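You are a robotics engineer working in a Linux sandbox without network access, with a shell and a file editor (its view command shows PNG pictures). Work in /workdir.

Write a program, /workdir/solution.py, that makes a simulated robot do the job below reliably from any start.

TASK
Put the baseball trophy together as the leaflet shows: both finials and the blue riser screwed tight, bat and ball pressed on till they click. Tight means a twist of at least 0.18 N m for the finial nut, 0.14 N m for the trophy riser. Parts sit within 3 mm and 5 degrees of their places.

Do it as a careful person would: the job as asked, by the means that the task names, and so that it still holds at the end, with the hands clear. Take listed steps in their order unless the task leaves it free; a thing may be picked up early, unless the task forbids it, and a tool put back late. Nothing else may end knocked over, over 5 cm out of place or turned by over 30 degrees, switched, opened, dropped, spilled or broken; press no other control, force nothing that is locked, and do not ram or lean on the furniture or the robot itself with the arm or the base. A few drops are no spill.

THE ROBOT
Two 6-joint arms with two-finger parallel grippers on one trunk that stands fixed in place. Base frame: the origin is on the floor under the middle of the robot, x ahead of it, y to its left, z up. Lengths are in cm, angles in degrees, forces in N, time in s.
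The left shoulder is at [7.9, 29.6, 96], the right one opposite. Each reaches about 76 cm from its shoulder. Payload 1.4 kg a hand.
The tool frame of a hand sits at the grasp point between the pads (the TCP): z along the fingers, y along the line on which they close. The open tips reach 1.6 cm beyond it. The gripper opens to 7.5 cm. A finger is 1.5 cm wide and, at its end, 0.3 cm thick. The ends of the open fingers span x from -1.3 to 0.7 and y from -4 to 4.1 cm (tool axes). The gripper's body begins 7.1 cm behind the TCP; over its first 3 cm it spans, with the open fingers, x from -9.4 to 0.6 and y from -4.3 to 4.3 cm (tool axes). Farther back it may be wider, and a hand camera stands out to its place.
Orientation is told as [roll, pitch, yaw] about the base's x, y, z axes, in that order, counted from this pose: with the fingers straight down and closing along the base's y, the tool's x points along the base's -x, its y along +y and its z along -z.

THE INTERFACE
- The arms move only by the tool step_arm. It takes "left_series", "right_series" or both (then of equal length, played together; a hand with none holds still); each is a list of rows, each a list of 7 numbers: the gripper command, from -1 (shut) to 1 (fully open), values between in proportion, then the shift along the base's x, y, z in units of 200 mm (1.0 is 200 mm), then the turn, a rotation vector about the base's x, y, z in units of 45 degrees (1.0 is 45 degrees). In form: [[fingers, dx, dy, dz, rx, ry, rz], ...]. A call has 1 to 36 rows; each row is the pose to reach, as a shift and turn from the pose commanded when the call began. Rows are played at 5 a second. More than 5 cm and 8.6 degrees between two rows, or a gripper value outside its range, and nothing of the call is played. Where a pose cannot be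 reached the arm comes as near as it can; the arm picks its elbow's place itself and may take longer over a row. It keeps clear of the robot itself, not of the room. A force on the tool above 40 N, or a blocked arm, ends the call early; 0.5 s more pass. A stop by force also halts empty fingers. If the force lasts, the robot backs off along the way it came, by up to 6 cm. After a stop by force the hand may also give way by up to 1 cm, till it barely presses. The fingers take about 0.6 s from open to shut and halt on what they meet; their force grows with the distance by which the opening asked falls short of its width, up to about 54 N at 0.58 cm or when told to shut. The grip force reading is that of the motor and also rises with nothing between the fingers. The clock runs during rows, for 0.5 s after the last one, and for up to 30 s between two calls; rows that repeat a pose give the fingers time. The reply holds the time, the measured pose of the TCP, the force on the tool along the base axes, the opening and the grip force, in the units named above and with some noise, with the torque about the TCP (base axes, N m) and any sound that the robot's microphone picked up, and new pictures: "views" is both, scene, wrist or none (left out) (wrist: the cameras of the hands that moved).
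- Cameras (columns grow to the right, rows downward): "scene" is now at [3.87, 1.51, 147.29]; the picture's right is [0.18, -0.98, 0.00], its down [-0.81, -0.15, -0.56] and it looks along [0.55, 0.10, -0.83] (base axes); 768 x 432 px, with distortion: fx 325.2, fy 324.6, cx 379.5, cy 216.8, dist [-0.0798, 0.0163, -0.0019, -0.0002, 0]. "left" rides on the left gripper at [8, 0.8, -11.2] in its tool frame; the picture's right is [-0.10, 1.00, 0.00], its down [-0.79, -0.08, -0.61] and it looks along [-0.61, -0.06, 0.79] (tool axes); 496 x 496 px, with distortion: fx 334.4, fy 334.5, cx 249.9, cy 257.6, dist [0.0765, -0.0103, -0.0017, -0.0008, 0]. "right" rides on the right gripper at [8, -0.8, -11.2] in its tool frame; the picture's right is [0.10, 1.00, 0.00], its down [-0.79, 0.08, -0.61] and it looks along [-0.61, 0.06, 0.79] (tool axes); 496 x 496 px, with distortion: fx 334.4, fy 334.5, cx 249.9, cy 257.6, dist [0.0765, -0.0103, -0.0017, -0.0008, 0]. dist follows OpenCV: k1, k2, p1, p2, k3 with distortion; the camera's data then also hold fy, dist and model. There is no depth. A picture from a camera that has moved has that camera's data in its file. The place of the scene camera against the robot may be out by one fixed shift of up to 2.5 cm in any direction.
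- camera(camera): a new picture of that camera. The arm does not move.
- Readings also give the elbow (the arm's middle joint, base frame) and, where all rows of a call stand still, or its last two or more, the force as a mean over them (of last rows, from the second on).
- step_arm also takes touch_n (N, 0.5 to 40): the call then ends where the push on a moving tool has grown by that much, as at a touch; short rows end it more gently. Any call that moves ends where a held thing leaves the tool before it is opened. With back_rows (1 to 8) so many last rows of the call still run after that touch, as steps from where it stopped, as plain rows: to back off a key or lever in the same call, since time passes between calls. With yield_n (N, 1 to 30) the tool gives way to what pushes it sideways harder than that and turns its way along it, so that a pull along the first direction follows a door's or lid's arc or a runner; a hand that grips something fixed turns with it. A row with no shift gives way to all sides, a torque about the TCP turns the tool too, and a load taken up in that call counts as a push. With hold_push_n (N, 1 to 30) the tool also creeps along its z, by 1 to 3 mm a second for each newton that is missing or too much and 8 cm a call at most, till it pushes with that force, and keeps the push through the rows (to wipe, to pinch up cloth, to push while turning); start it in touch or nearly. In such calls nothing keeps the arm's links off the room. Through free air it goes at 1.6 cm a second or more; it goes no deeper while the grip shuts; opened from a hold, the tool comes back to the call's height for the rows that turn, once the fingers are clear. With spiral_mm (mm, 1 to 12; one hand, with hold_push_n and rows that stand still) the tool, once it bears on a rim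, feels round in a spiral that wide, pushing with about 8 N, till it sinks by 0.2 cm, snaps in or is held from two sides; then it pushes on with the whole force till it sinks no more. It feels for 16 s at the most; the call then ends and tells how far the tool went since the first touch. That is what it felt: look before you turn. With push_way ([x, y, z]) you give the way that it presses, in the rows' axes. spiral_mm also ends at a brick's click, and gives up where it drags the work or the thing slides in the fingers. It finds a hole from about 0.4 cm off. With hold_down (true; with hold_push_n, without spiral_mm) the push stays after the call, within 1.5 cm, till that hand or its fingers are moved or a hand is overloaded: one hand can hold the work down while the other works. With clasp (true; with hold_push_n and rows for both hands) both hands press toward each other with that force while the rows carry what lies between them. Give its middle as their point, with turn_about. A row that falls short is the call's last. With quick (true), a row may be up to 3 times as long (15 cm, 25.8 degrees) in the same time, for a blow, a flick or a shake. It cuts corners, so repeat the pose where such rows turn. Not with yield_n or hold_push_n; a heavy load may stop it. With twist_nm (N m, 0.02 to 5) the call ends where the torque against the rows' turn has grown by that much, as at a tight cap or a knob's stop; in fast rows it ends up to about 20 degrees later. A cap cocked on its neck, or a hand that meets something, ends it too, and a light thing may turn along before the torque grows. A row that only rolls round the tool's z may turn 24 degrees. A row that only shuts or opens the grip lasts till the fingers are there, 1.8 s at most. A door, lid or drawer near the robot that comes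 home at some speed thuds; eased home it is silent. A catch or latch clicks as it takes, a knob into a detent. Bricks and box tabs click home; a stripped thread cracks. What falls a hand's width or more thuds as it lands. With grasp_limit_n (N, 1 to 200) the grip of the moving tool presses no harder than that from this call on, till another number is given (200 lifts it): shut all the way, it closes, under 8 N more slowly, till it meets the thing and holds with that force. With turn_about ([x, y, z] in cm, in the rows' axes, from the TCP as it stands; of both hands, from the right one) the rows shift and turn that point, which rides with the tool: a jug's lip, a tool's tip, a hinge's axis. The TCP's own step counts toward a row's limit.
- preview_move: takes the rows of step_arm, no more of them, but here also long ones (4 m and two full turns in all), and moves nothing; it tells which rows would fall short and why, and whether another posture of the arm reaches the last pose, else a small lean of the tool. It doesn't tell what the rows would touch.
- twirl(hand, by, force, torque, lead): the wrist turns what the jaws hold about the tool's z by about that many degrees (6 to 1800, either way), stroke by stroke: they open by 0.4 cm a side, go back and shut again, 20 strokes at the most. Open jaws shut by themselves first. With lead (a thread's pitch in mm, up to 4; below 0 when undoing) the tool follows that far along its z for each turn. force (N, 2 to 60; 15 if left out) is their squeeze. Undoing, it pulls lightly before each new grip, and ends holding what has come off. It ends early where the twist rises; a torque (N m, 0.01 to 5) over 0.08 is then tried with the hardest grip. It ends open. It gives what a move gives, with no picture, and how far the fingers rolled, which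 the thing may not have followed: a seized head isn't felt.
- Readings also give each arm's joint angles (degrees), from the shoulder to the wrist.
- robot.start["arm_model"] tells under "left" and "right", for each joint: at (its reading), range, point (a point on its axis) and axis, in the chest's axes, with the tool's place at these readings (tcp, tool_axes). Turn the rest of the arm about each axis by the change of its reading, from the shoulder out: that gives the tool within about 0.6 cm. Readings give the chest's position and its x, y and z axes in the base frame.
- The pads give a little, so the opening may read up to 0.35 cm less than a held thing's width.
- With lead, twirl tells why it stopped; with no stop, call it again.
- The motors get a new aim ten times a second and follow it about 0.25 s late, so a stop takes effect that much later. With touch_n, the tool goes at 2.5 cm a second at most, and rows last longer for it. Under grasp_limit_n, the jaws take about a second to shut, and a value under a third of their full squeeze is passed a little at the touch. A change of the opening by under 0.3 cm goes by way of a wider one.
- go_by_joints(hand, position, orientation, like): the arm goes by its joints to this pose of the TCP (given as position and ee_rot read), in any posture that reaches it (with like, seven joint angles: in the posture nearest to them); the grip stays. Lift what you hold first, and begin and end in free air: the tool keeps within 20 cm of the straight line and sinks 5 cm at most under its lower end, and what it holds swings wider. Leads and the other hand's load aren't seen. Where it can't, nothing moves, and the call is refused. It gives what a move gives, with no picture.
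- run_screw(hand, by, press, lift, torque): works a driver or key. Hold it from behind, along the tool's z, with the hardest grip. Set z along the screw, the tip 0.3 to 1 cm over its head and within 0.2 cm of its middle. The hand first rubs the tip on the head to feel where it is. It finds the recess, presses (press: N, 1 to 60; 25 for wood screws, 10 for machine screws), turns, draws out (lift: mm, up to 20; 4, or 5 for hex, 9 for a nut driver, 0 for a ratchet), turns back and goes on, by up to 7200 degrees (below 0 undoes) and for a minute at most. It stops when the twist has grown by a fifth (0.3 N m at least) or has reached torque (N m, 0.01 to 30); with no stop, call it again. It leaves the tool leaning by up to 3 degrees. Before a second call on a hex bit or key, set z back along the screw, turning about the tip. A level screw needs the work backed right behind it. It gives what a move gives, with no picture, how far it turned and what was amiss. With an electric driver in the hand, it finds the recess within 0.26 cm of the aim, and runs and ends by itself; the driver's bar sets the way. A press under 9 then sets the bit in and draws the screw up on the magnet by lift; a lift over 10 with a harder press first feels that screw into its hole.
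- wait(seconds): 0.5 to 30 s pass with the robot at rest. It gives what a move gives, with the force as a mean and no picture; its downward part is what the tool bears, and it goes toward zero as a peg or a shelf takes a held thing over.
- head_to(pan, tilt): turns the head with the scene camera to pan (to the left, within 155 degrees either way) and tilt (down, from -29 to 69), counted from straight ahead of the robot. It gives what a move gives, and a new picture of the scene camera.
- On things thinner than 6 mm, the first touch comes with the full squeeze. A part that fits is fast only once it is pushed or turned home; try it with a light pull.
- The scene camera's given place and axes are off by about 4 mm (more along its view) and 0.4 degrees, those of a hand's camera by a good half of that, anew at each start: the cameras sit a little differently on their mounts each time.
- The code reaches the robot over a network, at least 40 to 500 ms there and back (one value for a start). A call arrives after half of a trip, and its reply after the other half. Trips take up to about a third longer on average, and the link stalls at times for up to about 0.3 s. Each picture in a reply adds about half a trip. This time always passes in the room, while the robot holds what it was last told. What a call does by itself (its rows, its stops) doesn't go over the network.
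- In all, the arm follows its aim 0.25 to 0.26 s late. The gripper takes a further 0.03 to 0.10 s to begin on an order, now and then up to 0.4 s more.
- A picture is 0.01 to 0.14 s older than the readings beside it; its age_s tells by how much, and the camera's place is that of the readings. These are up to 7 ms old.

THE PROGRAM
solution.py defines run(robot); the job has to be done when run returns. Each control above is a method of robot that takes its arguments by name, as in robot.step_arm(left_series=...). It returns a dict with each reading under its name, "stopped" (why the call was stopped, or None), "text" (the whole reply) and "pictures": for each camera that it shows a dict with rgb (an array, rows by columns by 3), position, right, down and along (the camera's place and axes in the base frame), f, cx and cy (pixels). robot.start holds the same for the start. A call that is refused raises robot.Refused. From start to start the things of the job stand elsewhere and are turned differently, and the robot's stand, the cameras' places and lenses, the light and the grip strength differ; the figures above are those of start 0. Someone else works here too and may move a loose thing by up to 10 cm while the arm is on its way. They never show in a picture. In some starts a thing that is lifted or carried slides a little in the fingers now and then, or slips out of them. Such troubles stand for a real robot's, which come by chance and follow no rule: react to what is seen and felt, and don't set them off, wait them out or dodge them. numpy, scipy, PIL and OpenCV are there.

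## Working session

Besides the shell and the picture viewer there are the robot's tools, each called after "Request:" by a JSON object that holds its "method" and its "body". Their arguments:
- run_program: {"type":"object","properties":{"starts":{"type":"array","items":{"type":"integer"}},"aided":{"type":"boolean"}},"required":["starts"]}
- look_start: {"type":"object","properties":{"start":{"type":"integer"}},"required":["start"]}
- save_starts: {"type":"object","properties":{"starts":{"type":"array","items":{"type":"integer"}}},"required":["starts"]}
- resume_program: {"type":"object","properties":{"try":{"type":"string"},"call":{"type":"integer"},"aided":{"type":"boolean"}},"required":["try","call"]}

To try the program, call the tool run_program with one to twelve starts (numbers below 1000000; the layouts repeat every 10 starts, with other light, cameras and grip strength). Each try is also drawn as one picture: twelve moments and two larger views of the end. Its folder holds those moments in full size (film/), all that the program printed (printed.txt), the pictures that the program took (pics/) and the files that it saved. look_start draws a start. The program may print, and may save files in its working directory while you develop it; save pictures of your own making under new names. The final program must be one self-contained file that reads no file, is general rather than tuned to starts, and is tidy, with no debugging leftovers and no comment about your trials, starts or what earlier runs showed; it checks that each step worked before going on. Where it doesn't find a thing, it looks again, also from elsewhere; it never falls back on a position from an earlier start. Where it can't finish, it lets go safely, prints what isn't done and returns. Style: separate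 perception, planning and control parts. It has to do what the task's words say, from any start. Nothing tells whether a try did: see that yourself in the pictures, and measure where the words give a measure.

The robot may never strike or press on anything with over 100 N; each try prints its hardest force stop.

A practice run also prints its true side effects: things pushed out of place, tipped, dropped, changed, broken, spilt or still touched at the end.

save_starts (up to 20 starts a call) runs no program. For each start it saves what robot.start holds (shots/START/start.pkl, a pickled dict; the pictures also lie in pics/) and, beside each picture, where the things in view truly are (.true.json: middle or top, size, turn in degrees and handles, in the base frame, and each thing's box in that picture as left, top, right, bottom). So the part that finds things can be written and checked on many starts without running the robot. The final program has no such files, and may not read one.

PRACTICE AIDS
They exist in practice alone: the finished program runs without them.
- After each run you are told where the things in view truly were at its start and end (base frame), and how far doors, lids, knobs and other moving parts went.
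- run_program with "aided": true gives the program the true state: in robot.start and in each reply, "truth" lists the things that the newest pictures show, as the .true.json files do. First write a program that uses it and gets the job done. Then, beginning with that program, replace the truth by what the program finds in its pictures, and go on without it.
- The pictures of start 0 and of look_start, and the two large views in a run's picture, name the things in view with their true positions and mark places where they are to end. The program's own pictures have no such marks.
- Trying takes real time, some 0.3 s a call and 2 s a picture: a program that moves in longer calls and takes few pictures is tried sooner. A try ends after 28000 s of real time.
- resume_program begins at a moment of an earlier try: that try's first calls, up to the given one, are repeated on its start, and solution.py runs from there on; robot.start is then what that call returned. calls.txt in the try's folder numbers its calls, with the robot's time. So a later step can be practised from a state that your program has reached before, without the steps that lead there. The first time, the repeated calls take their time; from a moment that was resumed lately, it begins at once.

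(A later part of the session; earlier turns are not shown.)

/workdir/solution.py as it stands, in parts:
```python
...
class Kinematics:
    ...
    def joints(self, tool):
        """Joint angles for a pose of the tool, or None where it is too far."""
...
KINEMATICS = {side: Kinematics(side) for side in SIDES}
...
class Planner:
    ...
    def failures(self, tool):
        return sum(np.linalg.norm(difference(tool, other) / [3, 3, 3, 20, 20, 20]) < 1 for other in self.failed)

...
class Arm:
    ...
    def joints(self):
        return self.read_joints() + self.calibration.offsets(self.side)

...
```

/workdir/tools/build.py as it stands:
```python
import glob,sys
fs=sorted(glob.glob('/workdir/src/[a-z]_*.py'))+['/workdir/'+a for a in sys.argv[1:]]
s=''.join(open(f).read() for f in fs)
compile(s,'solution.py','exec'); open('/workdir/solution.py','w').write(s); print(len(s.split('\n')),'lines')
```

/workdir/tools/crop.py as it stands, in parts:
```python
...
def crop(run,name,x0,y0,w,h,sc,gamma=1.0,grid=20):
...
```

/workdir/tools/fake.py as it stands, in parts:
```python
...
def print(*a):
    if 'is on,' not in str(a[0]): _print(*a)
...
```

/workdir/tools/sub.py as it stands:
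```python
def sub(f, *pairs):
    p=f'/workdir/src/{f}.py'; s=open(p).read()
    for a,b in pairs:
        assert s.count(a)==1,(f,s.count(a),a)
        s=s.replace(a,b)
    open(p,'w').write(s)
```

```bash
cd /workdir; cat src/f_hand.py
```

```text
class Hand:
    """The skills of one hand. Each raises Trouble where it doesn't work out."""

    STROKE = 222.0
    STROKE_FORCE = {"finial": 13, "riser": 10}
    NUT_OPENING = {"finial": 4.65, "riser": 5.1}

    def __init__(self, arm, world, planner):
        self.arm, self.side, self.world, self.planner = arm, arm.side, world, planner
        self.hold, self.grip, self.taken_from, self.view = None, None, None, None
        self.calibrated = False

    # ---- moving and looking

    def points(self):
        points = hand_points(max(self.arm.opening, self.arm.width()))
        return points if self.hold is None else np.vstack([points, apply(self.grip, PART_SKIN[self.hold.part.kind])])

    def check_hold(self):
        if self.hold is not None and self.arm.width() < min(0.25, self.hold.grip.width / 2):
            kind, self.hold = self.hold.part.kind, None
            raise Trouble(f"the {kind} slipped out of the fingers")

    def travel(self, goal):
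        for _ in range(3):
            played = self.arm.follow(self.planner.route(self.side, self.arm.tool(), goal, self.points()))
            if not played:
                self.arm.follow([], touching=True, still=2)
            self.check_hold()
            if played or np.linalg.norm(difference(goal, self.arm.tool())[:3]) < 2:
                return
            if trunk_room(self.arm.tool()) < 2:
                self.arm.follow(self.arm.line(self.planner.unfolded(self.side, self.arm.tool(), self.points())))
        raise Trouble(f"the {self.side} arm was held up on its way")

    def rise(self, height):
        goal = self.planner.over(self.side, self.arm.tool(), height)
        for _ in range(2):
            self.arm.follow(self.arm.line(goal, 1.2))
            self.check_hold()
            if difference(goal, self.arm.tool())[2] < 0.8:
                return

    def park(self):
        sign = SIDES[self.side]
        goal = pose([22, 52 * sign, 99], hand_rotation(50 * sign, 10))
        if np.linalg.norm(difference(goal, self.arm.tool())[:3]) > 5:
            self.travel(goal)

    def sight(self):
        """Looks at the trophy and at what the hand holds. Returns the tool's pose in the base's frame."""
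        self.view = self.arm.look()
        self.check_hold()
        if self.hold is None:
            return self.world.sight(self.view, calibrated=self.calibrated)
        self.grip = self.world.measure_grip(self.view, self.hold.part, self.grip)
        return self.world.sight(self.view, self.hold.part, self.grip)

    def face(self, target, turned, **options):
        """Takes the open hand to where its camera sees a point. Tells whether there is such a place."""
        tool = self.planner.viewpoint(self.side, target, turned, **options)
        if tool is not None:
            self.arm.opening = FULL_OPENING
            self.travel(tool)
        return tool is not None

    def calibrate(self, turns=(0, 35, -35)):
        """Learns how the hand and the base truly stand, by looking at the trophy from several sides."""
        looks = 0
        for turned in turns:
            if self.face(self.world.trophy()[0].position + UP * 6, turned):
                self.sight()
                looks += 1
        self.calibrated = self.calibrated or looks > 0

    def look_round(self, target, wanted):
        if self.face(target, 0, distances=(40, 34)):
            self.world.take_in(self.arm.look(), wanted)

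    def gap_under(self, step):
        """How high the part that was mounted last stands over its seat; None if no look shows it there."""
        seat, sighted = apply(self.world.calibration.base(), step.seat), False
        for turned in (None, 30, -30):
            if np.linalg.norm(self.arm.tool()[:3, 3] - seat) < 18 if turned is None else self.face(seat, turned):
                with contextlib.suppress(Trouble):
                    self.sight()
                    sighted, gap = True, self.world.gap_under(self.view, self.world.mounted[-1][0], step.seat)
                    if gap is not None:
                        return gap
        if not sighted:
            raise Trouble("the trophy is not where it was")
        return None

    # ---- taking and leaving

    def _aim(self, hold):
        """The pose of the grasp, by a new look at the part."""
        if hold.part in self.world.trophy():
            within_base = inverse(self.world.base.pose) @ hold.part.pose @ hold.relative
            return self.arm.tool() @ inverse(self.sight()) @ within_base
        self.world.locate(self.arm.look(), hold.part)
        return hold.part.pose @ hold.relative

    def take(self, hold):
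        arm, part, grip = self.arm, hold.part, hold.grip
        with self.planner.trying(part.pose @ hold.relative):
            arm.opening = grip.spread
            self.travel(hover_pose(part.pose @ hold.relative, hold.rise))
            goal = self._aim(hold)
            if self.planner.margin(self.side, shifted(goal, UP * 2.8), 8) < 0:
                raise Trouble(f"the {part.kind} is too far for that hold")
            if np.linalg.norm(difference(hover_pose(goal, hold.rise), arm.tool())[:2]) > 0.8:
                arm.follow(arm.line(hover_pose(goal, hold.rise)))
            arm.approach(shifted(goal, UP * 1.3))
            try:
                goal = self._aim(hold)
                if arm.settle(goal, 0.17 if grip.width < 1 else 0.3) > 0.7:
                    raise Trouble(f"the fingers did not get round the {part.kind}")
                arm.set_fingers(0, grasp_limit_n=grip.force, still=3)
                if abs(arm.width() - grip.width) > max(0.3, 0.12 * grip.width):
                    raise Trouble(f"the fingers shut to {arm.width()} cm instead of holding the {part.kind}")
            except Trouble:
                self.let_go(grip.spread, hold.rise)
                raise
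        self.grip = inverse(arm.tool()) @ goal @ inverse(hold.relative)
        self.grip[1, 3] *= not part.upright() or grip.width == SLAB_END_GRIP.width

    def pick(self, hold):
        """Lifts a part a little and looks at it. If it has slid far in the fingers, it is put back."""
        self.take(hold)
        self.hold, self.taken_from, taken = hold, hold.part.pose.copy(), self.grip
        self.world.loose.remove(hold.part)
        self.rise(2.5)
        self._review_grip()
        if self.grip[2, 3] - taken[2, 3] > hold.grip.slack:
            self._set_down(self.taken_from)
            raise Trouble(f"the {hold.part.kind} slid in the fingers")

    def let_go(self, opening, rise, push=0.0):
        self.hold = None
        self.arm.relax(push)
        self.arm.set_fingers(opening)
        self.rise(rise)

    def _review_grip(self):
        with contextlib.suppress(Trouble):
            self.grip = self.world.measure_grip(self.arm.look(), self.hold.part, self.grip)
        self.check_hold()

    def _set_down(self, where):
        hold, goal = self.hold, shifted(where, -UP * 0.4) @ inverse(self.grip)
        self.arm.approach(goal, 2.0, touching=True)
        if self.arm.tool()[2, 3] > goal[2, 3] + 0.45:
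            self.arm.follow(self.arm.line(shifted(self.arm.tool(), -UP * 0.6), 0.3), touching=True)
        hold.part.pose = where
        self.let_go(hold.grip.width + 1.8, hold.rise)
        self.world.loose.append(hold.part)

    def put_down(self, spots):
        """Sets the held part down at the first spot that the hand can reach, or else back where it was."""
        hold = self.hold
        ways = [(self.grip, True), (inverse(hold.relative), True)] + [(self.grip, False)] * (hold.part.kind in LYING)
        landings = (self.planner.landing(hold, grip, spots, upright)[1] for grip, upright in ways)
        where = next((where for where in landings if where is not None), self.taken_from)
        self.travel(self.planner.over(self.side, where @ inverse(self.grip), 3))
        self._review_grip()
        self._set_down(where)
        if where is self.taken_from:
            raise Trouble(f"there is no other place for the {hold.part.kind}")

    def slide(self, plan):
        """Drags the base by its peg, or the slab by its end."""
        arm, body = self.arm, plan.hold.part
        self.take(plan.hold)
        began = arm.tool()
        goal = shifted(began, plan.shift + UP * 0.2)
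        path = arm.line(goal, 0.8)
        drag = unit(plan.shift) * (6.0 if body is self.world.base else 1.0)
        arm.follow(path, push=[drag * min(1, (k + 1) / 3) for k in range(len(path))], touching=True)
        for _ in range(3):
            short = difference(goal, arm.tool())[:3] @ unit(plan.shift)
            if short < 0.5 or arm.link.reply["stopped"] or arm.width() < 0.25:
                break
            arm.urge((path[-1] - arm.joints()) * min(1, 2 / short))
        body.pose = shifted(body.pose, difference(arm.tool(), began)[:3] * [1, 1, 0])
        if body is self.world.base:
            self.world.calibration.loosen_base(1.5, 6, body.pose)
        self.let_go(plan.hold.grip.spread, plan.hold.rise + 1)

    # ---- mounting

    def _miss(self, seen, seat):
        """How far the held part's hole is from its seat (of two, the farther sideways and the higher), and its tilt."""
        now = seen @ self.grip
        holes = [[ROD_X, 0, 0], [-ROD_X, 0, 0]] if self.hold.part.kind == "slab" else [[0, 0, 0]]
        off = apply(now, holes) - apply(seat, holes)
        return np.linalg.norm(off[:, :2], axis=1).max(), off[:, 2].max(), angle_between(now[:3, 2], UP)

    def _goal(self, seen, seat, height):
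        """The pose of the tool, as the arm reckons, that puts the held part so high over its seat."""
        return self.arm.tool() @ inverse(seen) @ shifted(seat, UP * height) @ inverse(self.grip)

    def _line_up(self, seen, seat, pin):
        """Brings the held part right over its peg or rod. Returns the last sight of the tool."""
        for look in range(7):
            aside, height, tilt = self._miss(seen, seat)
            if aside < 0.08 + 0.02 * look and pin + 0.1 < height < pin + 1.2 and tilt < 1.3 + 0.3 * look:
                break
            self.arm.approach(self._goal(seen, seat, pin + (0.6 if height < pin + 1.9 and aside < 0.6 else 1.3)))
            seen = self.sight()
        return seen

    def _enter(self, seat, step):
        """Lowers the held part on its pin, and tries beside that place while it only comes to rest on top.
        A press fit is pressed till it clicks. Returns the last sight of the tool."""
        misses, seen, pin = [], self.sight(), step.pin
        for _ in range(8):
            aim = shifted(seat, likeliest_aim(misses))
            seen = self._line_up(seen, aim, pin)
            self.arm.follow(self.arm.line(self._goal(seen, aim, pin - 0.9), 0.3), touching=True, still=2)
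            seen = self.sight()
            aside, height, _ = self._miss(seen, seat)
            if height < pin - 0.3 and aside < 0.4:
                if step.kind not in PRESSED or self._press(23) or self._miss(self.sight(), seat)[1] < 0.25:
                    return seen
            if height > pin - 0.3 or aside < 0.4:
                misses.append((seen @ self.grip - seat)[:2, 3])
            self.rise(1.5)
            seen = self.sight()
        raise Trouble(f"the {step.kind} did not go on")

    def _lower(self, seen, seat):
        """Lets a part down the rods that it has entered."""
        for _ in range(4):
            height = self._miss(seen, seat)[1]
            if height < 0.25:
                return
            self.arm.follow(self.arm.line(self._goal(seen, seat, 3 if height > 5 else -0.4), 0.6), touching=True)
            seen = self.sight()

    def _press(self, most):
        """Presses the held part on its peg, harder and harder till it clicks. Tells whether it did."""
        arm, q = self.arm, self.arm.joints()
        for force in range(7, most + 1, 4):
            push = [-UP * (force - 2), -UP * force]
            if arm.link.clicked or not arm.follow([q] * 2, push=push, touching=True, still=2):
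                break
        return arm.link.clicked

    def mount(self, step):
        """Puts the held part on its pin and lets it go. If it slips out there, it may have dropped on by itself."""
        hold, world = self.hold, self.world
        seat = self.planner.seat_pose(hold, self.grip, step)[1]
        if seat is None:
            raise Trouble(f"the {step.kind} can't be brought to its seat as it is held")
        world.calibration.loosen_base(0.2, 0.7)
        self.arm.link.clicked = False
        with self.planner.trying(world.calibration.base() @ seat @ inverse(self.grip)):
            self.travel(world.calibration.base() @ shifted(seat, UP * (step.pin + 2.6)) @ inverse(self.grip))
            try:
                seen = self._enter(seat, step)
                if step.kind not in PRESSED and not step.twist:
                    self._lower(seen, seat)
            except Trouble as trouble:
                if self.hold is not None:
                    height = (inverse(world.calibration.base()) @ self.arm.tool() @ self.grip)[2, 3] - seat[2, 3]
                    self.rise(max(step.pin + 2 - height, 1.5))
                    raise
                print(trouble)
        world.mounted.append((hold.part, seat))
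        self.let_go(hold.grip.width + 1.6, hold.rise, push=2.0 if step.kind in PRESSED else 0.0)

    def press_again(self):
        """Takes hold of the part that stands on its peg and presses it home."""
        holds = self.planner.holds(self.side, self.world.trophy()[-1])
        if not holds:
            raise Trouble("the part on the peg can't be taken hold of")
        self.take(holds[0])
        self._press(31)
        self.let_go(holds[0].grip.width + 1.6, holds[0].rise, push=2.0)

    # ---- screwing

    def _upright(self, foot, yaw):
        """The upright hand round a nut that stands on foot."""
        return pinch_pose(foot, foot[2] + 0.55, self.arm.kinematics.bearing(foot) + yaw, 0)

    def _circle(self, foot, start, angles, sink=0.0):
        poses = [flat_pose(foot - UP * sink * (k + 1) / len(angles), angle) @ pose(-foot) @ start
                 for k, angle in enumerate(angles)]
        path = [self.arm.kinematics.joints(p) for p in poses]
        if any(q is None for q in path):
            raise Trouble("the nut is out of reach")
        return path

    def _turn_open_hand(self, foot, yaw, last=()):
        goal = self._upright(foot, yaw)
        now = wrapped(heading(self.arm.tool()[:, 1]) - 90 - self.arm.kinematics.bearing(foot))
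        first = last[0] if last else 0
        angles = first + (now - yaw - first) * np.linspace(1, 0, 3 + int(abs(now - yaw) / 20))[1:] ** 1.3
        self.arm.follow(self._circle(foot, goal, [*angles, *last]), quick=True)

    def _find_nut(self, step):
        """Where the fingers should go for the nut, as the arm reckons, and how high it stands over its seat."""
        seat = apply(self.arm.tool() @ inverse(self.sight()), step.seat)
        gap = self.world.gap_under(self.view, self.world.mounted[-1][0], step.seat)
        gap = self.world.mounted[-1][1][2, 3] - step.seat[2] if gap is None else float(np.clip(gap, 0, step.pin))
        self.world.note_gap(step.seat, gap)
        return seat + UP * 0.4 * gap, gap

    def _grip_nut(self, step, force):
        for still in (0, 2):
            self.arm.set_fingers(0, grasp_limit_n=force, still=still)
            if abs(self.arm.width() - GRIPS[step.kind].width) < 0.45:
                return
        raise Trouble(f"the fingers missed the {step.kind}")

    def _twist(self):
        return self.arm.reading("moment")[2]

    def _tighten(self, step, foot):
        """Turns the nut slowly in a hard grip. Tells whether it bore its twist, with some to spare."""
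        arm, idle, twists, tight = self.arm, [], [0.0, 0.0], False
        self._turn_open_hand(foot, 20, last=(14, 14, 12, 10, 8, 6))
        for change in np.diff(self._circle(foot, arm.tool(), [0, -2, -4, -6]), axis=0):
            arm.urge(change)
            idle.append(self._twist())
        self._grip_nut(step, 45)
        for change in np.diff(self._circle(foot, arm.tool(), np.arange(0, -45, -2)), axis=0):
            arm.urge(change)
            twists.append(self._twist() - np.mean(idle))
            tight = np.median(twists[-3:]) > step.twist + 0.1 or twists[-1] > step.twist + 0.22
            if tight:
                break
        arm.relax()
        arm.set_fingers(self.NUT_OPENING[step.kind])
        return tight

    def _stroke(self, step, foot, push):
        """Turns the nut in a light grip, which slips before it can strain the thread. Tells whether it went hard."""
        self._turn_open_hand(foot, self.STROKE / 2)
        goal = self._upright(foot, self.STROKE / 2)
        if abs(difference(goal, self.arm.tool())[2]) > 0.4:
            self.arm.approach(goal, 0.8)
        self._grip_nut(step, self.STROKE_FORCE[step.kind])
        share = np.linspace(0, 1, 16)[1:]
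        path = self._circle(foot, self.arm.tool(), -self.STROKE * share, PITCH * self.STROKE / 360)
        pushes = -UP * push * np.sin(np.pi * share)[:, None]
        self.arm.follow(path, push=pushes, touching=True, twist_nm=0.15, quick=True)
        hard = bool(self.arm.link.reply["stopped"])
        self.arm.set_fingers(self.NUT_OPENING[step.kind], still=0)
        return hard

    def screw(self, step):
        """Runs a nut down stroke by stroke and tightens it, till it has borne its twist in two grips in a row."""
        arm = self.arm
        arm.opening = self.NUT_OPENING[step.kind]
        self.world.note_gap(step.seat, THREAD_LENGTH)
        self.travel(shifted(self._upright(apply(self.world.calibration.base(), step.seat), 70), UP * 4.8))
        foot, gap = self._find_nut(step)
        try:
            arm.approach(shifted(self._upright(foot, 70), UP * 1.5))
            foot, gap = self._find_nut(step)
            arm.approach(self._upright(foot, 70))
            for stroke in range(24):
                hard = self._stroke(step, foot, 3.0 if gap > THREAD_LENGTH - 0.15 else 0.0)
                if hard or stroke % 4 == 3:
                    foot, gap = self._find_nut(step)
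                if (hard or stroke > 11 and stroke % 2) and gap < 0.3 and any(
                        self._tighten(step, foot) for _ in range(1 + hard)) and self._tighten(step, foot):
                    self.world.note_gap(step.seat, 0.0)
                    return
        finally:
            self.let_go(self.NUT_OPENING[step.kind], 4.8)
        raise Trouble(f"the {step.kind} does not come tight")
```

```bash
cd /workdir; awk 'length>120 {print FILENAME": "FNR": "$0}' src/*.py
python3 - <<'E'
import ast,re
s=open('/workdir/solution.py').read()
t=ast.parse(s)
names=set()
for n in ast.walk(t):
    if isinstance(n,(ast.FunctionDef,ast.ClassDef)): names.add(n.name)
    if isinstance(n,ast.Assign):
        for x in n.targets:
            for y in ast.walk(x):
                if isinstance(y,ast.Name) and y.id.isupper(): names.add(y.id)
    if isinstance(n,ast.Import):
        for a in n.names: names.add(a.asname or a.name)
    if isinstance(n,ast.ImportFrom):
        for a in n.names: names.add(a.asname or a.name)
print([n for n in names if len(re.findall(r'\b'+n+r'\b',s))<2])
E
grep -n "#" solution.py | grep -v "====\|# ----" | head -20
```

```text
src/d_planning.py: 108:         return 2.5 * np.sqrt(room) + 0.15 * min(margin, 12) - 0.012 * abs(roll) - 0.3 * cramped - self.failures(tools[0])
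[]
20:# Geometry: poses, the arms' kinematics, the shapes of the parts and of the hands
404:# Perception: pictures, and fitting the shapes of the parts to their edges
709:# Perception: finding the table and the parts on it
1279:# Planning: where to build, how to take hold of a part, where to set it down, which way to go
1282:# tips: how high over the part's foot the fingertips go; width and force: of the grip; spread: the opening before it;
1283:# lean: the hand's lean that shows the part best; slack: how far the part may slide in the fingers.
1292:# seat: the part's foot in the base's frame; pin: how far its peg or rod stands out; twist: what makes it tight, in N m.
1304:# relative: the tool's pose in the part's frame; rise: how far over it the hand waits and looks;
1305:# risky: it has gone wrong twice, or once at the very end of the arm's reach.
1678:# Control: soft joints with friction, moved to true poses
2214:# The job
```

```bash
cd /workdir; sed -n 98,110p src/d_planning.py
```

```text
        if margin >= 3:
            margin = min(margin, *[self.margin(side, tool, 10) for tool in tools[-1:] + tools[1:-1]])
        cramped = max(2 - min(map(trunk_room, tools)), 0)
        if margin < 3 or cramped > 3 or apply(tools[0], WRIST_SKIN)[:, 2].min() < self.world.table() + 0.45:
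            return None
        points = hand_points(opening)
        room = self.world.room(np.array([apply(tool, points) for tool in tools]), without, 2.0).min()
        if room < 0.4:
            return None
        roll = KINEMATICS[side].joints(tools[0])[5]
        return 2.5 * np.sqrt(room) + 0.15 * min(margin, 12) - 0.012 * abs(roll) - 0.3 * cramped - self.failures(tools[0])

    # ---- taking hold
```

```bash
cd /workdir; python3 - <<'E'
exec(open('/workdir/tools/sub.py').read())
sub('d_planning',("""        roll = KINEMATICS[side].joints(tools[0])[5]
        return 2.5 * np.sqrt(room) + 0.15 * min(margin, 12) - 0.012 * abs(roll) - 0.3 * cramped - self.failures(tools[0])
""","""        drawbacks = 0.012 * abs(KINEMATICS[side].joints(tools[0])[5]) + 0.3 * cramped + self.failures(tools[0])
        return 2.5 * np.sqrt(room) + 0.15 * min(margin, 12) - drawbacks
"""))
E
python3 tools/build.py; awk 'length>120' solution.py | wc -l; timeout 200 python3 tools/fake.py 3 | tail -3; python3 tools/build.py; rm -rf old/src_034; cp -r src old/src_034; cp solution.py old/solution_034.py; tail -3 solution.py
```

```text
2415 lines
0
   1191 pick right ball [ 58. -23.] lean 24 ease 5.2
the trophy is put together
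  clock 1222 calls 508 pics 131 cpu 22 hits set() trunk (3.9, 'right [ 33. -27.  89.] 5')
2415 lines

def run(robot):
    Job(robot).run()
```

Request:
{"method": "run_program", "body": {"starts": [70,71,72,73,74,75,76,77,78,79]}}

```text
start 70: the program ran to its end; ended at 1177 s after 522 calls; force stops 0; side effects: none; picture: runs/034_start70/film.png
truly, at the start (base frame, cm): trophy base middle [59.4, 12.3, 81.0], turned -102.0 degrees; trophy column middle [45.0, 34.1, 78.0], turned -166.0 degrees; trophy column middle [51.3, 22.0, 78.0], turned 153.0 degrees; marble slab middle [68.0, 34.7, 75.3], turned -88.0 degrees; little bat middle [46.3, 0.9, 77.6], turned 12.0 degrees; finial nut middle [40.2, -5.2, 75.7], turned -127.0 degrees; finial nut middle [45.5, -15.2, 75.7], turned -163.0 degrees; trophy riser middle [70.1, -11.5, 76.2], turned -113.0 degrees; trophy ball middle [41.6, 7.9, 76.9], turned 23.0 degrees
truly, at the end (base frame, cm): trophy base middle [43.7, 23.4, 81.0], turned -86.0 degrees; trophy column middle [44.0, 17.6, 81.2], turned -177.0 degrees; trophy column middle [43.2, 29.1, 81.2], turned 162.0 degrees; marble slab middle [43.8, 23.3, 86.5], turned -86.0 degrees; little bat middle [43.7, 23.4, 80.8], turned 46.0 degrees; finial nut middle [43.3, 29.2, 88.3], turned -92.0 degrees; finial nut middle [44.1, 17.6, 88.3], turned -148.0 degrees; trophy riser middle [43.8, 23.3, 88.8], turned -56.0 degrees; trophy ball middle [43.8, 23.3, 93.1], turned 73.0 degrees
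truly, parts that move: brown carton right bottom flap turns from 90 (shut) to 0 (open) degrees: -0 at the start, -0 to -0 on the way, -0 at the end; brown carton right wall turns from 90 (shut) to 0 (open) degrees: 2 at the start, 2 to 2 on the way, 2 at the end
the bat is on, 0.06 cm from home by the camera
the column is on, 0.03 cm from home by the camera
the column is on, 0.00 cm from home by the camera
the slab is on, 0.00 cm from home by the camera
the finial is on, 0.04 cm from home by the camera
the finial is on, 0.04 cm from home by the camera
the riser is on, 0.00 cm from home by the camera
the ball is on, 0.00 cm from home by the camera
the trophy is put together

start 71: the program ran to its end; ended at 1163 s after 509 calls; force stops 0; side effects: none; picture: runs/034_start71/film.png
truly, at the start (base frame, cm): trophy base middle [39.2, -11.9, 81.0], turned -135.0 degrees; trophy column middle [46.2, 0.4, 78.0], turned 140.0 degrees; trophy column middle [47.2, 18.9, 78.0], turned 130.0 degrees; marble slab middle [60.0, 13.9, 75.3], turned 43.0 degrees; little bat middle [32.4, 4.5, 77.6], turned -156.0 degrees; finial nut middle [49.4, -16.1, 75.7], turned 46.0 degrees; finial nut middle [55.8, -22.5, 75.7], turned -157.0 degrees; trophy riser middle [40.8, 8.8, 76.2], turned -168.0 degrees; trophy ball middle [61.1, -32.6, 76.9], turned 73.0 degrees; brown carton right bottom flap middle [44.7, 63.5, 74.4], turned to -0.0 degrees (shut 90.0, open 0.0); red tape gun middle [56.8, 40.1, 76.9], turned 7.0 degrees; brown carton back bottom flap middle [44.5, 67.0, 75.1], turned to 0.0 degrees (shut 90.0, open 0.0); brown carton right wall middle [53.7, 62.9, 74.4], turned to 2.0 degrees (shut 90.0, open 0.0); brown carton back wall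 middle [53.9, 66.5, 75.1], turned to 178.0 degrees (shut 90.0, open 0.0)
truly, at the end (base frame, cm): trophy base middle [41.1, -27.8, 81.0], turned -148.0 degrees; trophy column middle [46.0, -24.6, 81.2], turned 98.0 degrees; trophy column middle [36.2, -30.8, 81.2], turned 67.0 degrees; marble slab middle [41.1, -27.7, 86.5], turned 32.0 degrees; little bat middle [41.1, -27.8, 80.8], turned 101.0 degrees; finial nut middle [46.0, -24.7, 88.3], turned -70.0 degrees; finial nut middle [36.2, -30.9, 88.3], turned -159.0 degrees; trophy riser middle [41.1, -27.7, 88.8], turned 102.0 degrees; trophy ball middle [41.1, -27.7, 93.1], turned 28.0 degrees; brown carton right bottom flap middle [44.7, 63.5, 74.4], turned to -0.0 degrees (shut 90.0, open 0.0); brown carton back bottom flap middle [44.5, 67.0, 75.1], turned to 0.0 degrees (shut 90.0, open 0.0); brown carton right wall middle [53.7, 62.9, 74.4], turned to 2.0 degrees (shut 90.0, open 0.0); brown carton back wall middle [53.9, 66.5, 75.1], turned to 178.0 degrees (shut 90.0, open 0.0)
truly, parts that move: brown carton right bottom flap turns from 90 (shut) to 0 (open) degrees: -0 at the start, -0 to -0 on the way, -0 at the end; brown carton back bottom flap turns from 90 (shut) to 0 (open) degrees: 0 at the start, 0 to 0 on the way, 0 at the end; brown carton right wall turns from 90 (shut) to 0 (open) degrees: 2 at the start, 2 to 2 on the way, 2 at the end; brown carton back wall turns from 90 (shut) to 0 (open) degrees: 178 at the start, 178 to 178 on the way, 178 at the end; brown carton front bottom flap turns from 90 (shut) to 0 (open) degrees: 0 at the start, 0 to 0 on the way, 0 at the end
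the bat is on, 0.02 cm from home by the camera
the column is on, 0.07 cm from home by the camera
the column is on, 0.09 cm from home by the camera
the slab is on, 0.00 cm from home by the camera
the finial is on, 0.07 cm from home by the camera
the finial is on, 0.05 cm from home by the camera
the riser is on, 0.00 cm from home by the camera
the ball is on, 0.07 cm from home by the camera
the trophy is put together

start 72: the program ran to its end; ended at 1419 s after 549 calls; force stops 0; side effects: none; picture: runs/034_start72/film.png
truly, at the start (base frame, cm): trophy base middle [46.8, 16.6, 81.0], turned 131.0 degrees; trophy column middle [52.5, -5.7, 78.0], turned 10.0 degrees; trophy column middle [44.6, 38.5, 78.0], turned -49.0 degrees; marble slab middle [61.8, 25.1, 75.3], turned -147.0 degrees; little bat middle [47.6, 32.1, 77.6], turned 96.0 degrees; finial nut middle [63.0, -12.3, 75.7], turned -106.0 degrees; finial nut middle [47.2, 0.2, 75.7], turned -60.0 degrees; trophy riser middle [39.5, -16.0, 76.2], turned -20.0 degrees; trophy ball middle [51.1, -16.3, 76.9], turned -98.0 degrees
truly, at the end (base frame, cm): trophy base middle [40.6, -20.3, 81.0], turned 118.0 degrees; trophy column middle [43.3, -25.5, 81.2], turned 0.0 degrees; trophy column middle [37.8, -15.2, 81.2], turned -126.0 degrees; marble slab middle [40.5, -20.4, 86.5], turned 118.0 degrees; little bat middle [40.6, -20.3, 80.8], turned 60.0 degrees; finial nut middle [37.8, -15.2, 88.3], turned -111.0 degrees; finial nut middle [43.3, -25.4, 88.3], turned -120.0 degrees; trophy riser middle [40.5, -20.4, 88.8], turned 35.0 degrees; trophy ball middle [40.5, -20.4, 93.1], turned -94.0 degrees
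truly, parts that move: brown carton right bottom flap turns from 90 (shut) to 0 (open) degrees: -0 at the start, -0 to -0 on the way, -0 at the end; brown carton right wall turns from 90 (shut) to 0 (open) degrees: 2 at the start, 2 to 2 on the way, 2 at the end
the bat is on, 0.06 cm from home by the camera
the column is on, 0.00 cm from home by the camera
the column is on, 0.01 cm from home by the camera
the slab is on, 0.00 cm from home by the camera
the finial is on, 0.06 cm from home by the camera
the finial is on, 0.00 cm from home by the camera
the riser is on, 0.01 cm from home by the camera
the ball is on, 0.08 cm from home by the camera
the trophy is put together

start 73: the program ran to its end; ended at 1178 s after 536 calls; force stops 0; side effects: none; picture: runs/034_start73/film.png
truly, at the start (base frame, cm): trophy base middle [44.9, 1.7, 81.0], turned -133.0 degrees; trophy column middle [33.2, 1.9, 78.0], turned 74.0 degrees; trophy column middle [50.0, 15.5, 78.0], turned 94.0 degrees; marble slab middle [65.5, 25.9, 75.3], turned -133.0 degrees; little bat middle [48.3, -14.5, 77.6], turned -71.0 degrees; finial nut middle [43.8, -11.5, 75.7], turned -23.0 degrees; finial nut middle [50.9, -19.7, 75.7], turned -153.0 degrees; trophy riser middle [34.4, -15.0, 76.2], turned -138.0 degrees; trophy ball middle [58.2, -22.7, 76.9], turned -81.0 degrees
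truly, at the end (base frame, cm): trophy base middle [38.5, -19.0, 81.0], turned -131.0 degrees; trophy column middle [42.2, -14.6, 81.2], turned 33.0 degrees; trophy column middle [34.6, -23.4, 81.2], turned 49.0 degrees; marble slab middle [38.4, -18.9, 86.5], turned -131.0 degrees; little bat middle [38.5, -19.0, 80.8], turned -86.0 degrees; finial nut middle [42.3, -14.6, 88.3], turned -32.0 degrees; finial nut middle [34.7, -23.4, 88.3], turned 132.0 degrees; trophy riser middle [38.4, -18.9, 88.8], turned -174.0 degrees; trophy ball middle [38.4, -18.9, 93.1], turned -107.0 degrees; brown carton right bottom flap middle [44.7, 70.5, 74.4], turned to -0.0 degrees (shut 90.0, open 0.0); brown carton back bottom flap middle [44.5, 74.1, 75.1], turned to 0.0 degrees (shut 90.0, open 0.0); red tape gun middle [56.8, 47.2, 76.9], turned 7.0 degrees
truly, parts that move: brown carton right bottom flap turns from 90 (shut) to 0 (open) degrees: -0 at the start, -0 to -0 on the way, -0 at the end; brown carton back bottom flap turns from 90 (shut) to 0 (open) degrees: 0 at the start, 0 to 0 on the way, 0 at the end; brown carton right wall turns from 90 (shut) to 0 (open) degrees: 2 at the start, 2 to 2 on the way, 2 at the end; brown carton right top flap turns from 90 (shut) to 0 (open) degrees: -0 at the start, -0 to -0 on the way, -0 at the end
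the bat is on, 0.00 cm from home by the camera
the column is on, 0.03 cm from home by the camera
the column is on, 0.06 cm from home by the camera
the slab is on, 0.00 cm from home by the camera
the finial is on, 0.19 cm from home by the camera
the finial is on, 0.07 cm from home by the camera
the riser is on, 0.04 cm from home by the camera
the ball is on, 0.08 cm from home by the camera
the trophy is put together

start 74: the program ran to its end; ended at 1286 s after 511 calls; force stops 0; side effects: none; picture: runs/034_start74/film.png
truly, at the start (base frame, cm): trophy base middle [53.7, -1.7, 81.0], turned -135.0 degrees; trophy column middle [50.0, 13.7, 78.0], turned -172.0 degrees; trophy column middle [57.1, 14.7, 78.0], turned 78.0 degrees; marble slab middle [74.6, 1.8, 75.3], turned -7.0 degrees; little bat middle [42.3, 13.9, 77.6], turned -167.0 degrees; finial nut middle [37.1, 6.1, 75.7], turned 67.0 degrees; finial nut middle [32.2, -0.8, 75.7], turned -121.0 degrees; trophy riser middle [41.3, -32.9, 76.2], turned -83.0 degrees; trophy ball middle [41.2, -24.6, 76.9], turned 138.0 degrees
truly, at the end (base frame, cm): trophy base middle [35.5, -15.6, 81.0], turned -136.0 degrees; trophy column middle [39.6, -11.6, 81.2], turned 139.0 degrees; trophy column middle [31.2, -19.5, 81.2], turned 22.0 degrees; marble slab middle [35.4, -15.6, 86.5], turned -137.0 degrees; little bat middle [35.5, -15.6, 80.8], turned 102.0 degrees; finial nut middle [39.7, -11.6, 88.3], turned -28.0 degrees; finial nut middle [31.3, -19.6, 88.3], turned 145.0 degrees; trophy riser middle [35.4, -15.6, 88.8], turned -70.0 degrees; trophy ball middle [35.4, -15.6, 93.1], turned 107.0 degrees
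the bat is on, 0.04 cm from home by the camera
the column is too far for that hold
the column is on, 0.03 cm from home by the camera
the column is on, 0.02 cm from home by the camera
the slab is on, 0.00 cm from home by the camera
the finial is on, 0.03 cm from home by the camera
the finial is on, 0.09 cm from home by the camera
the riser is on, 0.00 cm from home by the camera
the ball is on, 0.10 cm from home by the camera
the trophy is put together

start 75: the program ran to its end; ended at 1185 s after 494 calls; force stops 0; side effects: none; picture: runs/034_start75/film.png
truly, at the start (base frame, cm): trophy base middle [37.2, -7.6, 81.0], turned -136.0 degrees; trophy column middle [34.2, 4.1, 78.0], turned -110.0 degrees; trophy column middle [50.0, 2.2, 78.0], turned -32.0 degrees; marble slab middle [60.3, 19.0, 75.3], turned 67.0 degrees; little bat middle [44.5, 4.8, 77.6], turned 21.0 degrees; finial nut middle [44.8, -18.3, 75.7], turned 73.0 degrees; finial nut middle [30.3, -22.6, 75.7], turned 17.0 degrees; trophy riser middle [34.0, -37.7, 76.2], turned 45.0 degrees; trophy ball middle [46.2, -28.9, 76.9], turned -175.0 degrees; red tape gun middle [53.3, 43.7, 76.9], turned 7.0 degrees; brown carton right bottom flap middle [41.2, 67.0, 74.4], turned to -0.0 degrees (shut 90.0, open 0.0); brown carton back bottom flap middle [41.0, 70.5, 75.1], turned to 0.0 degrees (shut 90.0, open 0.0); brown carton right wall middle [50.2, 66.5, 74.4], turned to 2.0 degrees (shut 90.0, open 0.0); brown carton back wall middle [50.4, 70.0, 75.1], turned to 178.0 degrees (shut 90.0, open 0.0)
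truly, at the end (base frame, cm): trophy base middle [37.3, -21.6, 81.0], turned -147.0 degrees; trophy column middle [42.1, -18.4, 81.2], turned -171.0 degrees; trophy column middle [32.4, -24.8, 81.2], turned -75.0 degrees; marble slab middle [37.2, -21.6, 86.5], turned 32.0 degrees; little bat middle [37.3, -21.6, 80.8], turned 39.0 degrees; finial nut middle [32.4, -24.7, 88.3], turned 0.0 degrees; finial nut middle [42.2, -18.5, 88.3], turned -52.0 degrees; trophy riser middle [37.2, -21.6, 88.8], turned 32.0 degrees; trophy ball middle [37.2, -21.6, 93.1], turned 127.0 degrees; brown carton right bottom flap middle [41.2, 67.0, 74.4], turned to -0.0 degrees (shut 90.0, open 0.0); brown carton back bottom flap middle [41.0, 70.5, 75.1], turned to 0.0 degrees (shut 90.0, open 0.0); brown carton right wall middle [50.2, 66.5, 74.4], turned to 2.0 degrees (shut 90.0, open 0.0); red tape gun middle [53.3, 43.7, 76.9], turned 7.0 degrees; brown carton back wall middle [50.4, 70.0, 75.1], turned to 178.0 degrees (shut 90.0, open 0.0)
truly, parts that move: brown carton right bottom flap turns from 90 (shut) to 0 (open) degrees: -0 at the start, -0 to -0 on the way, -0 at the end; brown carton back bottom flap turns from 90 (shut) to 0 (open) degrees: 0 at the start, 0 to 0 on the way, 0 at the end; brown carton right wall turns from 90 (shut) to 0 (open) degrees: 2 at the start, 2 to 2 on the way, 2 at the end; brown carton back wall turns from 90 (shut) to 0 (open) degrees: 178 at the start, 178 to 178 on the way, 178 at the end
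the bat is on, 0.00 cm from home by the camera
the column is on, 0.04 cm from home by the camera
the column is on, 0.06 cm from home by the camera
the slab is on, 0.00 cm from home by the camera
the finial is on, 0.17 cm from home by the camera
the finial is on, 0.07 cm from home by the camera
the riser is on, 0.00 cm from home by the camera
the ball is on, 0.09 cm from home by the camera
the trophy is put together

start 76: the program ran to its end; ended at 1142 s after 485 calls; force stops 0; side effects: none; picture: runs/034_start76/film.png
truly, at the start (base frame, cm): trophy base middle [52.8, 15.0, 81.0], turned -104.0 degrees; trophy column middle [37.6, 7.5, 78.0], turned -30.0 degrees; trophy column middle [44.2, 44.7, 78.0], turned -42.0 degrees; marble slab middle [37.5, 30.7, 75.3], turned 95.0 degrees; little bat middle [42.1, 1.0, 77.6], turned -45.0 degrees; finial nut middle [49.0, -16.0, 75.7], turned 122.0 degrees; finial nut middle [35.0, 13.9, 75.7], turned 81.0 degrees; trophy riser middle [42.6, -7.4, 76.2], turned 150.0 degrees; trophy ball middle [54.9, -19.9, 76.9], turned -46.0 degrees
truly, at the end (base frame, cm): trophy base middle [41.6, 26.7, 81.0], turned -96.0 degrees; trophy column middle [42.1, 32.5, 81.2], turned 8.0 degrees; trophy column middle [41.0, 20.9, 81.2], turned -78.0 degrees; marble slab middle [41.6, 26.7, 86.5], turned 85.0 degrees; little bat middle [41.6, 26.7, 80.8], turned -6.0 degrees; finial nut middle [41.1, 21.0, 88.3], turned 126.0 degrees; finial nut middle [42.2, 32.5, 88.3], turned 134.0 degrees; trophy riser middle [41.6, 26.7, 88.8], turned -171.0 degrees; trophy ball middle [41.6, 26.7, 93.1], turned 32.0 degrees
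truly, parts that move: brown carton right top flap turns from 90 (shut) to 0 (open) degrees: -0 at the start, -0 to -0 on the way, -0 at the end; brown carton right wall turns from 90 (shut) to 0 (open) degrees: 2 at the start, 2 to 2 on the way, 2 at the end; brown carton right bottom flap turns from 90 (shut) to 0 (open) degrees: -0 at the start, -0 to -0 on the way, -0 at the end; brown carton back bottom flap turns from 90 (shut) to 0 (open) degrees: 0 at the start, 0 to 0 on the way, 0 at the end; brown carton back wall turns from 90 (shut) to 0 (open) degrees: 178 at the start, 178 to 178 on the way, 178 at the end; brown carton back top flap turns from 90 (shut) to 0 (open) degrees: 0 at the start, 0 to 0 on the way, 0 at the end
the bat is on, 0.08 cm from home by the camera
the column is on, 0.03 cm from home by the camera
the column is on, 0.02 cm from home by the camera
the slab is on, 0.00 cm from home by the camera
the finial is on, 0.00 cm from home by the camera
the finial is on, 0.00 cm from home by the camera
the riser is on, 0.00 cm from home by the camera
the ball is on, 0.06 cm from home by the camera
the trophy is put together

start 77: the program ran to its end; ended at 1207 s after 520 calls; force stops 0; side effects: none; picture: runs/034_start77/film.png
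truly, at the start (base frame, cm): trophy base middle [58.9, 4.4, 81.0], turned -99.0 degrees; trophy column middle [40.4, 24.7, 78.0], turned 17.0 degrees; trophy column middle [49.2, 23.0, 78.0], turned 37.0 degrees; marble slab middle [59.3, 25.7, 75.3], turned 128.0 degrees; little bat middle [40.5, -4.0, 77.6], turned 16.0 degrees; finial nut middle [55.5, -17.8, 75.7], turned 155.0 degrees; finial nut middle [45.6, -7.4, 75.7], turned 118.0 degrees; trophy riser middle [44.8, 8.6, 76.2], turned -177.0 degrees; trophy ball middle [66.2, -28.5, 76.9], turned 44.0 degrees
truly, at the end (base frame, cm): trophy base middle [43.7, 20.8, 81.0], turned -91.0 degrees; trophy column middle [43.5, 15.1, 81.2], turned 26.0 degrees; trophy column middle [43.7, 26.6, 81.2], turned 27.0 degrees; marble slab middle [43.5, 20.8, 86.5], turned 89.0 degrees; little bat middle [43.7, 20.8, 80.8], turned 45.0 degrees; finial nut middle [43.5, 15.0, 88.3], turned 156.0 degrees; finial nut middle [43.8, 26.6, 88.3], turned 144.0 degrees; trophy riser middle [43.5, 20.8, 88.8], turned -168.0 degrees; trophy ball middle [43.5, 20.8, 93.1], turned 113.0 degrees
truly, parts that move: brown carton right bottom flap turns from 90 (shut) to 0 (open) degrees: -0 at the start, -0 to -0 on the way, -0 at the end; brown carton right wall turns from 90 (shut) to 0 (open) degrees: 2 at the start, 2 to 2 on the way, 2 at the end; brown carton back bottom flap turns from 90 (shut) to 0 (open) degrees: 0 at the start, 0 to 0 on the way, 0 at the end; brown carton right top flap turns from 90 (shut) to 0 (open) degrees: -0 at the start, -0 to -0 on the way, -0 at the end; brown carton back wall turns from 90 (shut) to 0 (open) degrees: 178 at the start, 178 to 178 on the way, 178 at the end; brown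 carton back top flap turns from 90 (shut) to 0 (open) degrees: 0 at the start, 0 to 0 on the way, 0 at the end
the bat is on, 0.00 cm from home by the camera
the column is on, 0.02 cm from home by the camera
the column is on, 0.00 cm from home by the camera
the slab is on, 0.00 cm from home by the camera
the finial is on, 0.08 cm from home by the camera
the finial is on, 0.08 cm from home by the camera
the riser is on, 0.04 cm from home by the camera
the ball is not where it was seen
the ball is on, 0.09 cm from home by the camera
the trophy is put together

start 78: the program ran to its end; ended at 1168 s after 530 calls; force stops 1, the hardest at 40 N; side effects: none; picture: runs/034_start78/film.png
truly, at the start (base frame, cm): trophy base middle [55.7, 13.1, 81.0], turned -104.0 degrees; trophy column middle [57.6, 30.5, 78.0], turned 20.0 degrees; trophy column middle [52.7, 35.8, 78.0], turned 6.0 degrees; marble slab middle [71.9, 38.5, 75.3], turned -102.0 degrees; little bat middle [42.6, 16.9, 77.6], turned 98.0 degrees; finial nut middle [59.7, -8.0, 75.7], turned 1.0 degrees; finial nut middle [58.2, -22.6, 75.7], turned 144.0 degrees; trophy riser middle [49.6, -1.5, 76.2], turned 28.0 degrees; trophy ball middle [48.3, -20.7, 76.9], turned 30.0 degrees
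truly, at the end (base frame, cm): trophy base middle [44.6, 20.4, 81.0], turned -104.0 degrees; trophy column middle [45.9, 26.1, 81.2], turned 20.0 degrees; trophy column middle [43.1, 14.9, 81.2], turned -24.0 degrees; marble slab middle [44.5, 20.4, 86.5], turned -104.0 degrees; little bat middle [44.6, 20.4, 80.8], turned 109.0 degrees; finial nut middle [46.0, 26.1, 88.3], turned 29.0 degrees; finial nut middle [43.2, 14.8, 88.3], turned 140.0 degrees; trophy riser middle [44.5, 20.4, 88.8], turned 44.0 degrees; trophy ball middle [44.5, 20.4, 93.1], turned 65.0 degrees
truly, parts that move: brown carton right bottom flap turns from 90 (shut) to 0 (open) degrees: -0 at the start, -0 to -0 on the way, -0 at the end; brown carton right wall turns from 90 (shut) to 0 (open) degrees: 2 at the start, 2 to 2 on the way, 2 at the end; brown carton back bottom flap turns from 90 (shut) to 0 (open) degrees: 0 at the start, 0 to 0 on the way, 0 at the end; brown carton right top flap turns from 90 (shut) to 0 (open) degrees: -0 at the start, -0 to -0 on the way, -0 at the end; brown carton back wall turns from 90 (shut) to 0 (open) degrees: 178 at the start, 178 to 178 on the way, 178 at the end
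the bat is on, 0.06 cm from home by the camera
the column is on, 0.03 cm from home by the camera
the column is on, 0.02 cm from home by the camera
the slab is not where it was seen
the slab is on, 0.00 cm from home by the camera
the finial is on, 0.00 cm from home by the camera
the finial is on, 0.12 cm from home by the camera
the riser is on, 0.03 cm from home by the camera
the ball is on, 0.07 cm from home by the camera
the trophy is put together

start 79: the program ran to its end; ended at 1325 s after 603 calls; force stops 0; side effects: none; picture: runs/034_start79/film.png
truly, at the start (base frame, cm): trophy base middle [62.2, 9.1, 81.0], turned -101.0 degrees; trophy column middle [43.0, 7.8, 78.0], turned -172.0 degrees; trophy column middle [41.7, 26.2, 78.0], turned 154.0 degrees; marble slab middle [54.5, 24.5, 75.3], turned 63.0 degrees; little bat middle [42.2, 18.1, 77.6], turned -123.0 degrees; finial nut middle [52.1, -6.1, 75.7], turned 35.0 degrees; finial nut middle [43.7, -20.6, 75.7], turned -83.0 degrees; trophy riser middle [55.5, -10.4, 76.2], turned 18.0 degrees; trophy ball middle [50.3, -25.8, 76.9], turned 139.0 degrees
truly, at the end (base frame, cm): trophy base middle [44.6, 22.5, 81.0], turned -85.0 degrees; trophy column middle [44.0, 28.3, 81.2], turned -136.0 degrees; trophy column middle [45.2, 16.7, 81.2], turned 164.0 degrees; marble slab middle [44.7, 22.4, 86.5], turned 95.0 degrees; little bat middle [44.6, 22.5, 80.8], turned -113.0 degrees; finial nut middle [44.1, 28.3, 88.3], turned 53.0 degrees; finial nut middle [45.2, 16.7, 88.3], turned -61.0 degrees; trophy riser middle [44.7, 22.4, 88.8], turned 60.0 degrees; trophy ball middle [44.7, 22.4, 93.1], turned 178.0 degrees
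truly, parts that move: brown carton right wall turns from 90 (shut) to 0 (open) degrees: 2 at the start, 2 to 2 on the way, 2 at the end; brown carton right bottom flap turns from 90 (shut) to 0 (open) degrees: -0 at the start, -0 to -0 on the way, -0 at the end; brown carton back wall turns from 90 (shut) to 0 (open) degrees: 178 at the start, 178 to 178 on the way, 178 at the end; brown carton back top flap turns from 90 (shut) to 0 (open) degrees: 0 at the start, 0 to 0 on the way, 0 at the end; brown carton back bottom flap turns from 90 (shut) to 0 (open) degrees: 0 at the start, 0 to 0 on the way, 0 at the end; brown carton right top flap turns from 90 (shut) to 0 (open) degrees: -0 at the start, -0 to -0 on the way, -0 at the end
the bat is on, 0.03 cm from home by the camera
the column is on, 0.02 cm from home by the camera
the column is on, 0.00 cm from home by the camera
the slab is on, 0.00 cm from home by the camera
the finial is on, 0.11 cm from home by the camera
the finial is on, 0.08 cm from home by the camera
the riser is on, 0.01 cm from home by the camera
the ball is on, 0.06 cm from home by the camera
the trophy is put together
```

View /workdir/runs/034_start78/film.png

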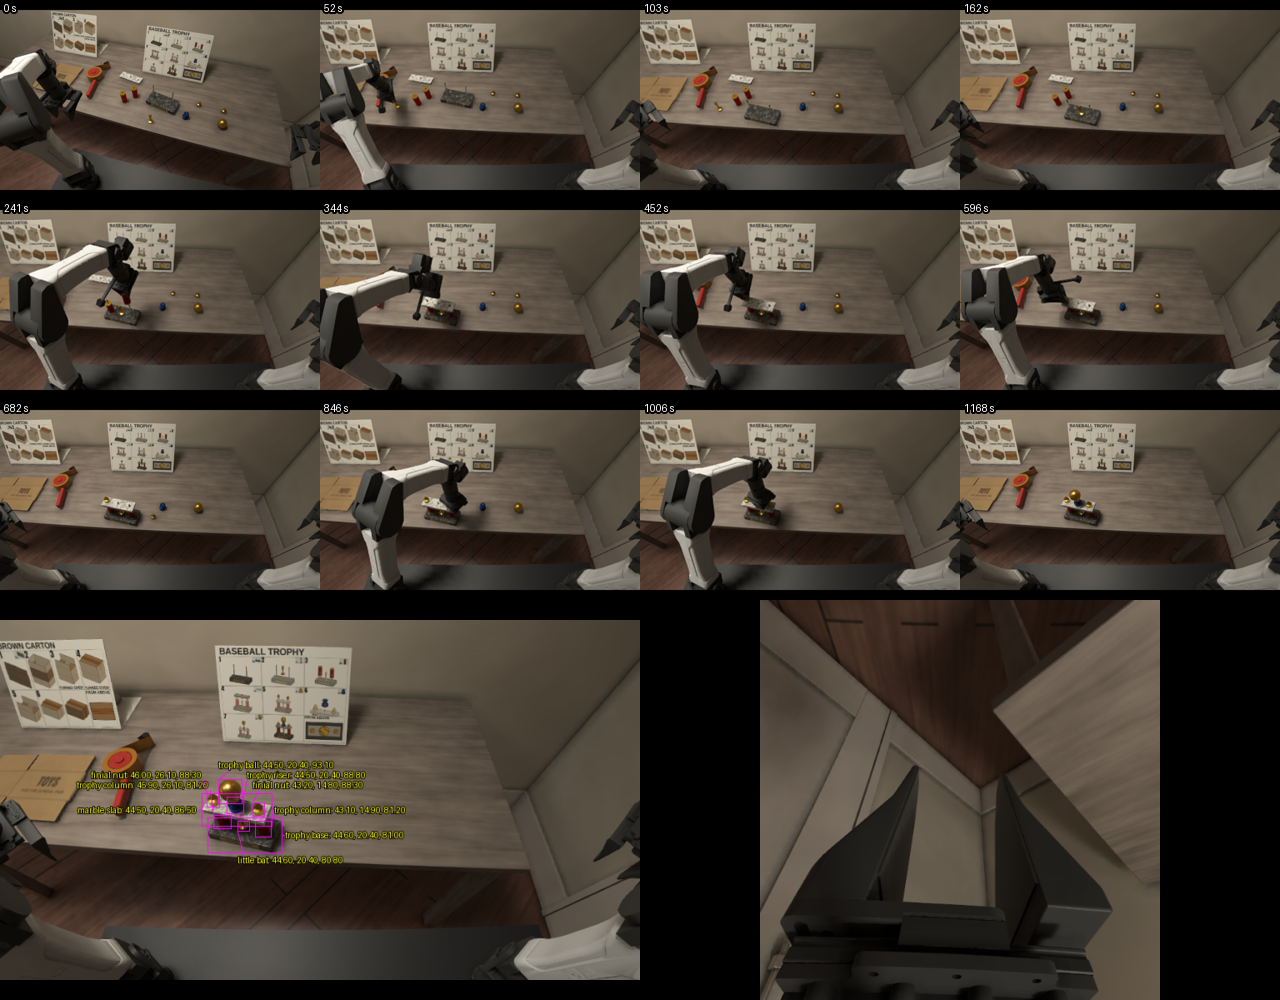

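```bash
cd /workdir; ls runs/034_start78 runs/034_start78/film; head -5 runs/034_start78/calls.txt | cut -c1-250; grep -n -i "stop\|force\|thud\|crack" runs/034_start78/calls.txt | cut -c1-200 | head -20; for s in 70 71 72 73 74 75 76 77 78 79; do echo $s $(grep -c -i "thud\|crack" runs/034_start$s/calls.txt) $(grep -c -i "click" runs/034_start$s/calls.txt); done
```

```text
runs/034_start78:
calls.txt
film
film.png
pics
printed.txt
solution.py

runs/034_start78/film:
00_0s.png
01_52s.png
02_103s.png
03_162s.png
04_241s.png
05_344s.png
06_452s.png
07_596s.png
08_682s.png
09_846s.png
10_1006s.png
11_1168s.png
1 3.2 s step_arm
2 4.5 s head_to
3 10.3 s step_arm
4 11.3 s step_arm
5 14.7 s step_arm
70 0 0
71 0 0
72 0 0
73 0 0
74 0 0
75 0 0
76 0 0
77 0 0
78 0 0
79 0 0
```

```bash
cd /workdir; python3 - <<'E'
from PIL import Image, ImageDraw
import glob
W=Image.new('RGB',(5*300,2*260))
for k,s in enumerate(range(70,80)):
    f=sorted(glob.glob(f'runs/034_start{s}/film/11_*'))[0]
    im=Image.open(f).convert('RGB')
    w,h=im.size
    left = s in (70,76,77,78,79)
    cx=int(w*(0.37 if left else 0.62)); cy=int(h*0.56)
    c=im.crop((cx-int(w*.15),cy-int(w*.13),cx+int(w*.15),cy+int(w*.13))).resize((300,260),Image.LANCZOS)
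    ImageDraw.Draw(c).text((4,4),str(s),fill='yellow')
    W.paste(c,((k%5)*300,(k//5)*260))
W.save('view/a.png'); print(im.size)
E
cmp solution.py runs/034_start78/solution.py && echo same
```

```text
(640, 400)
same
```

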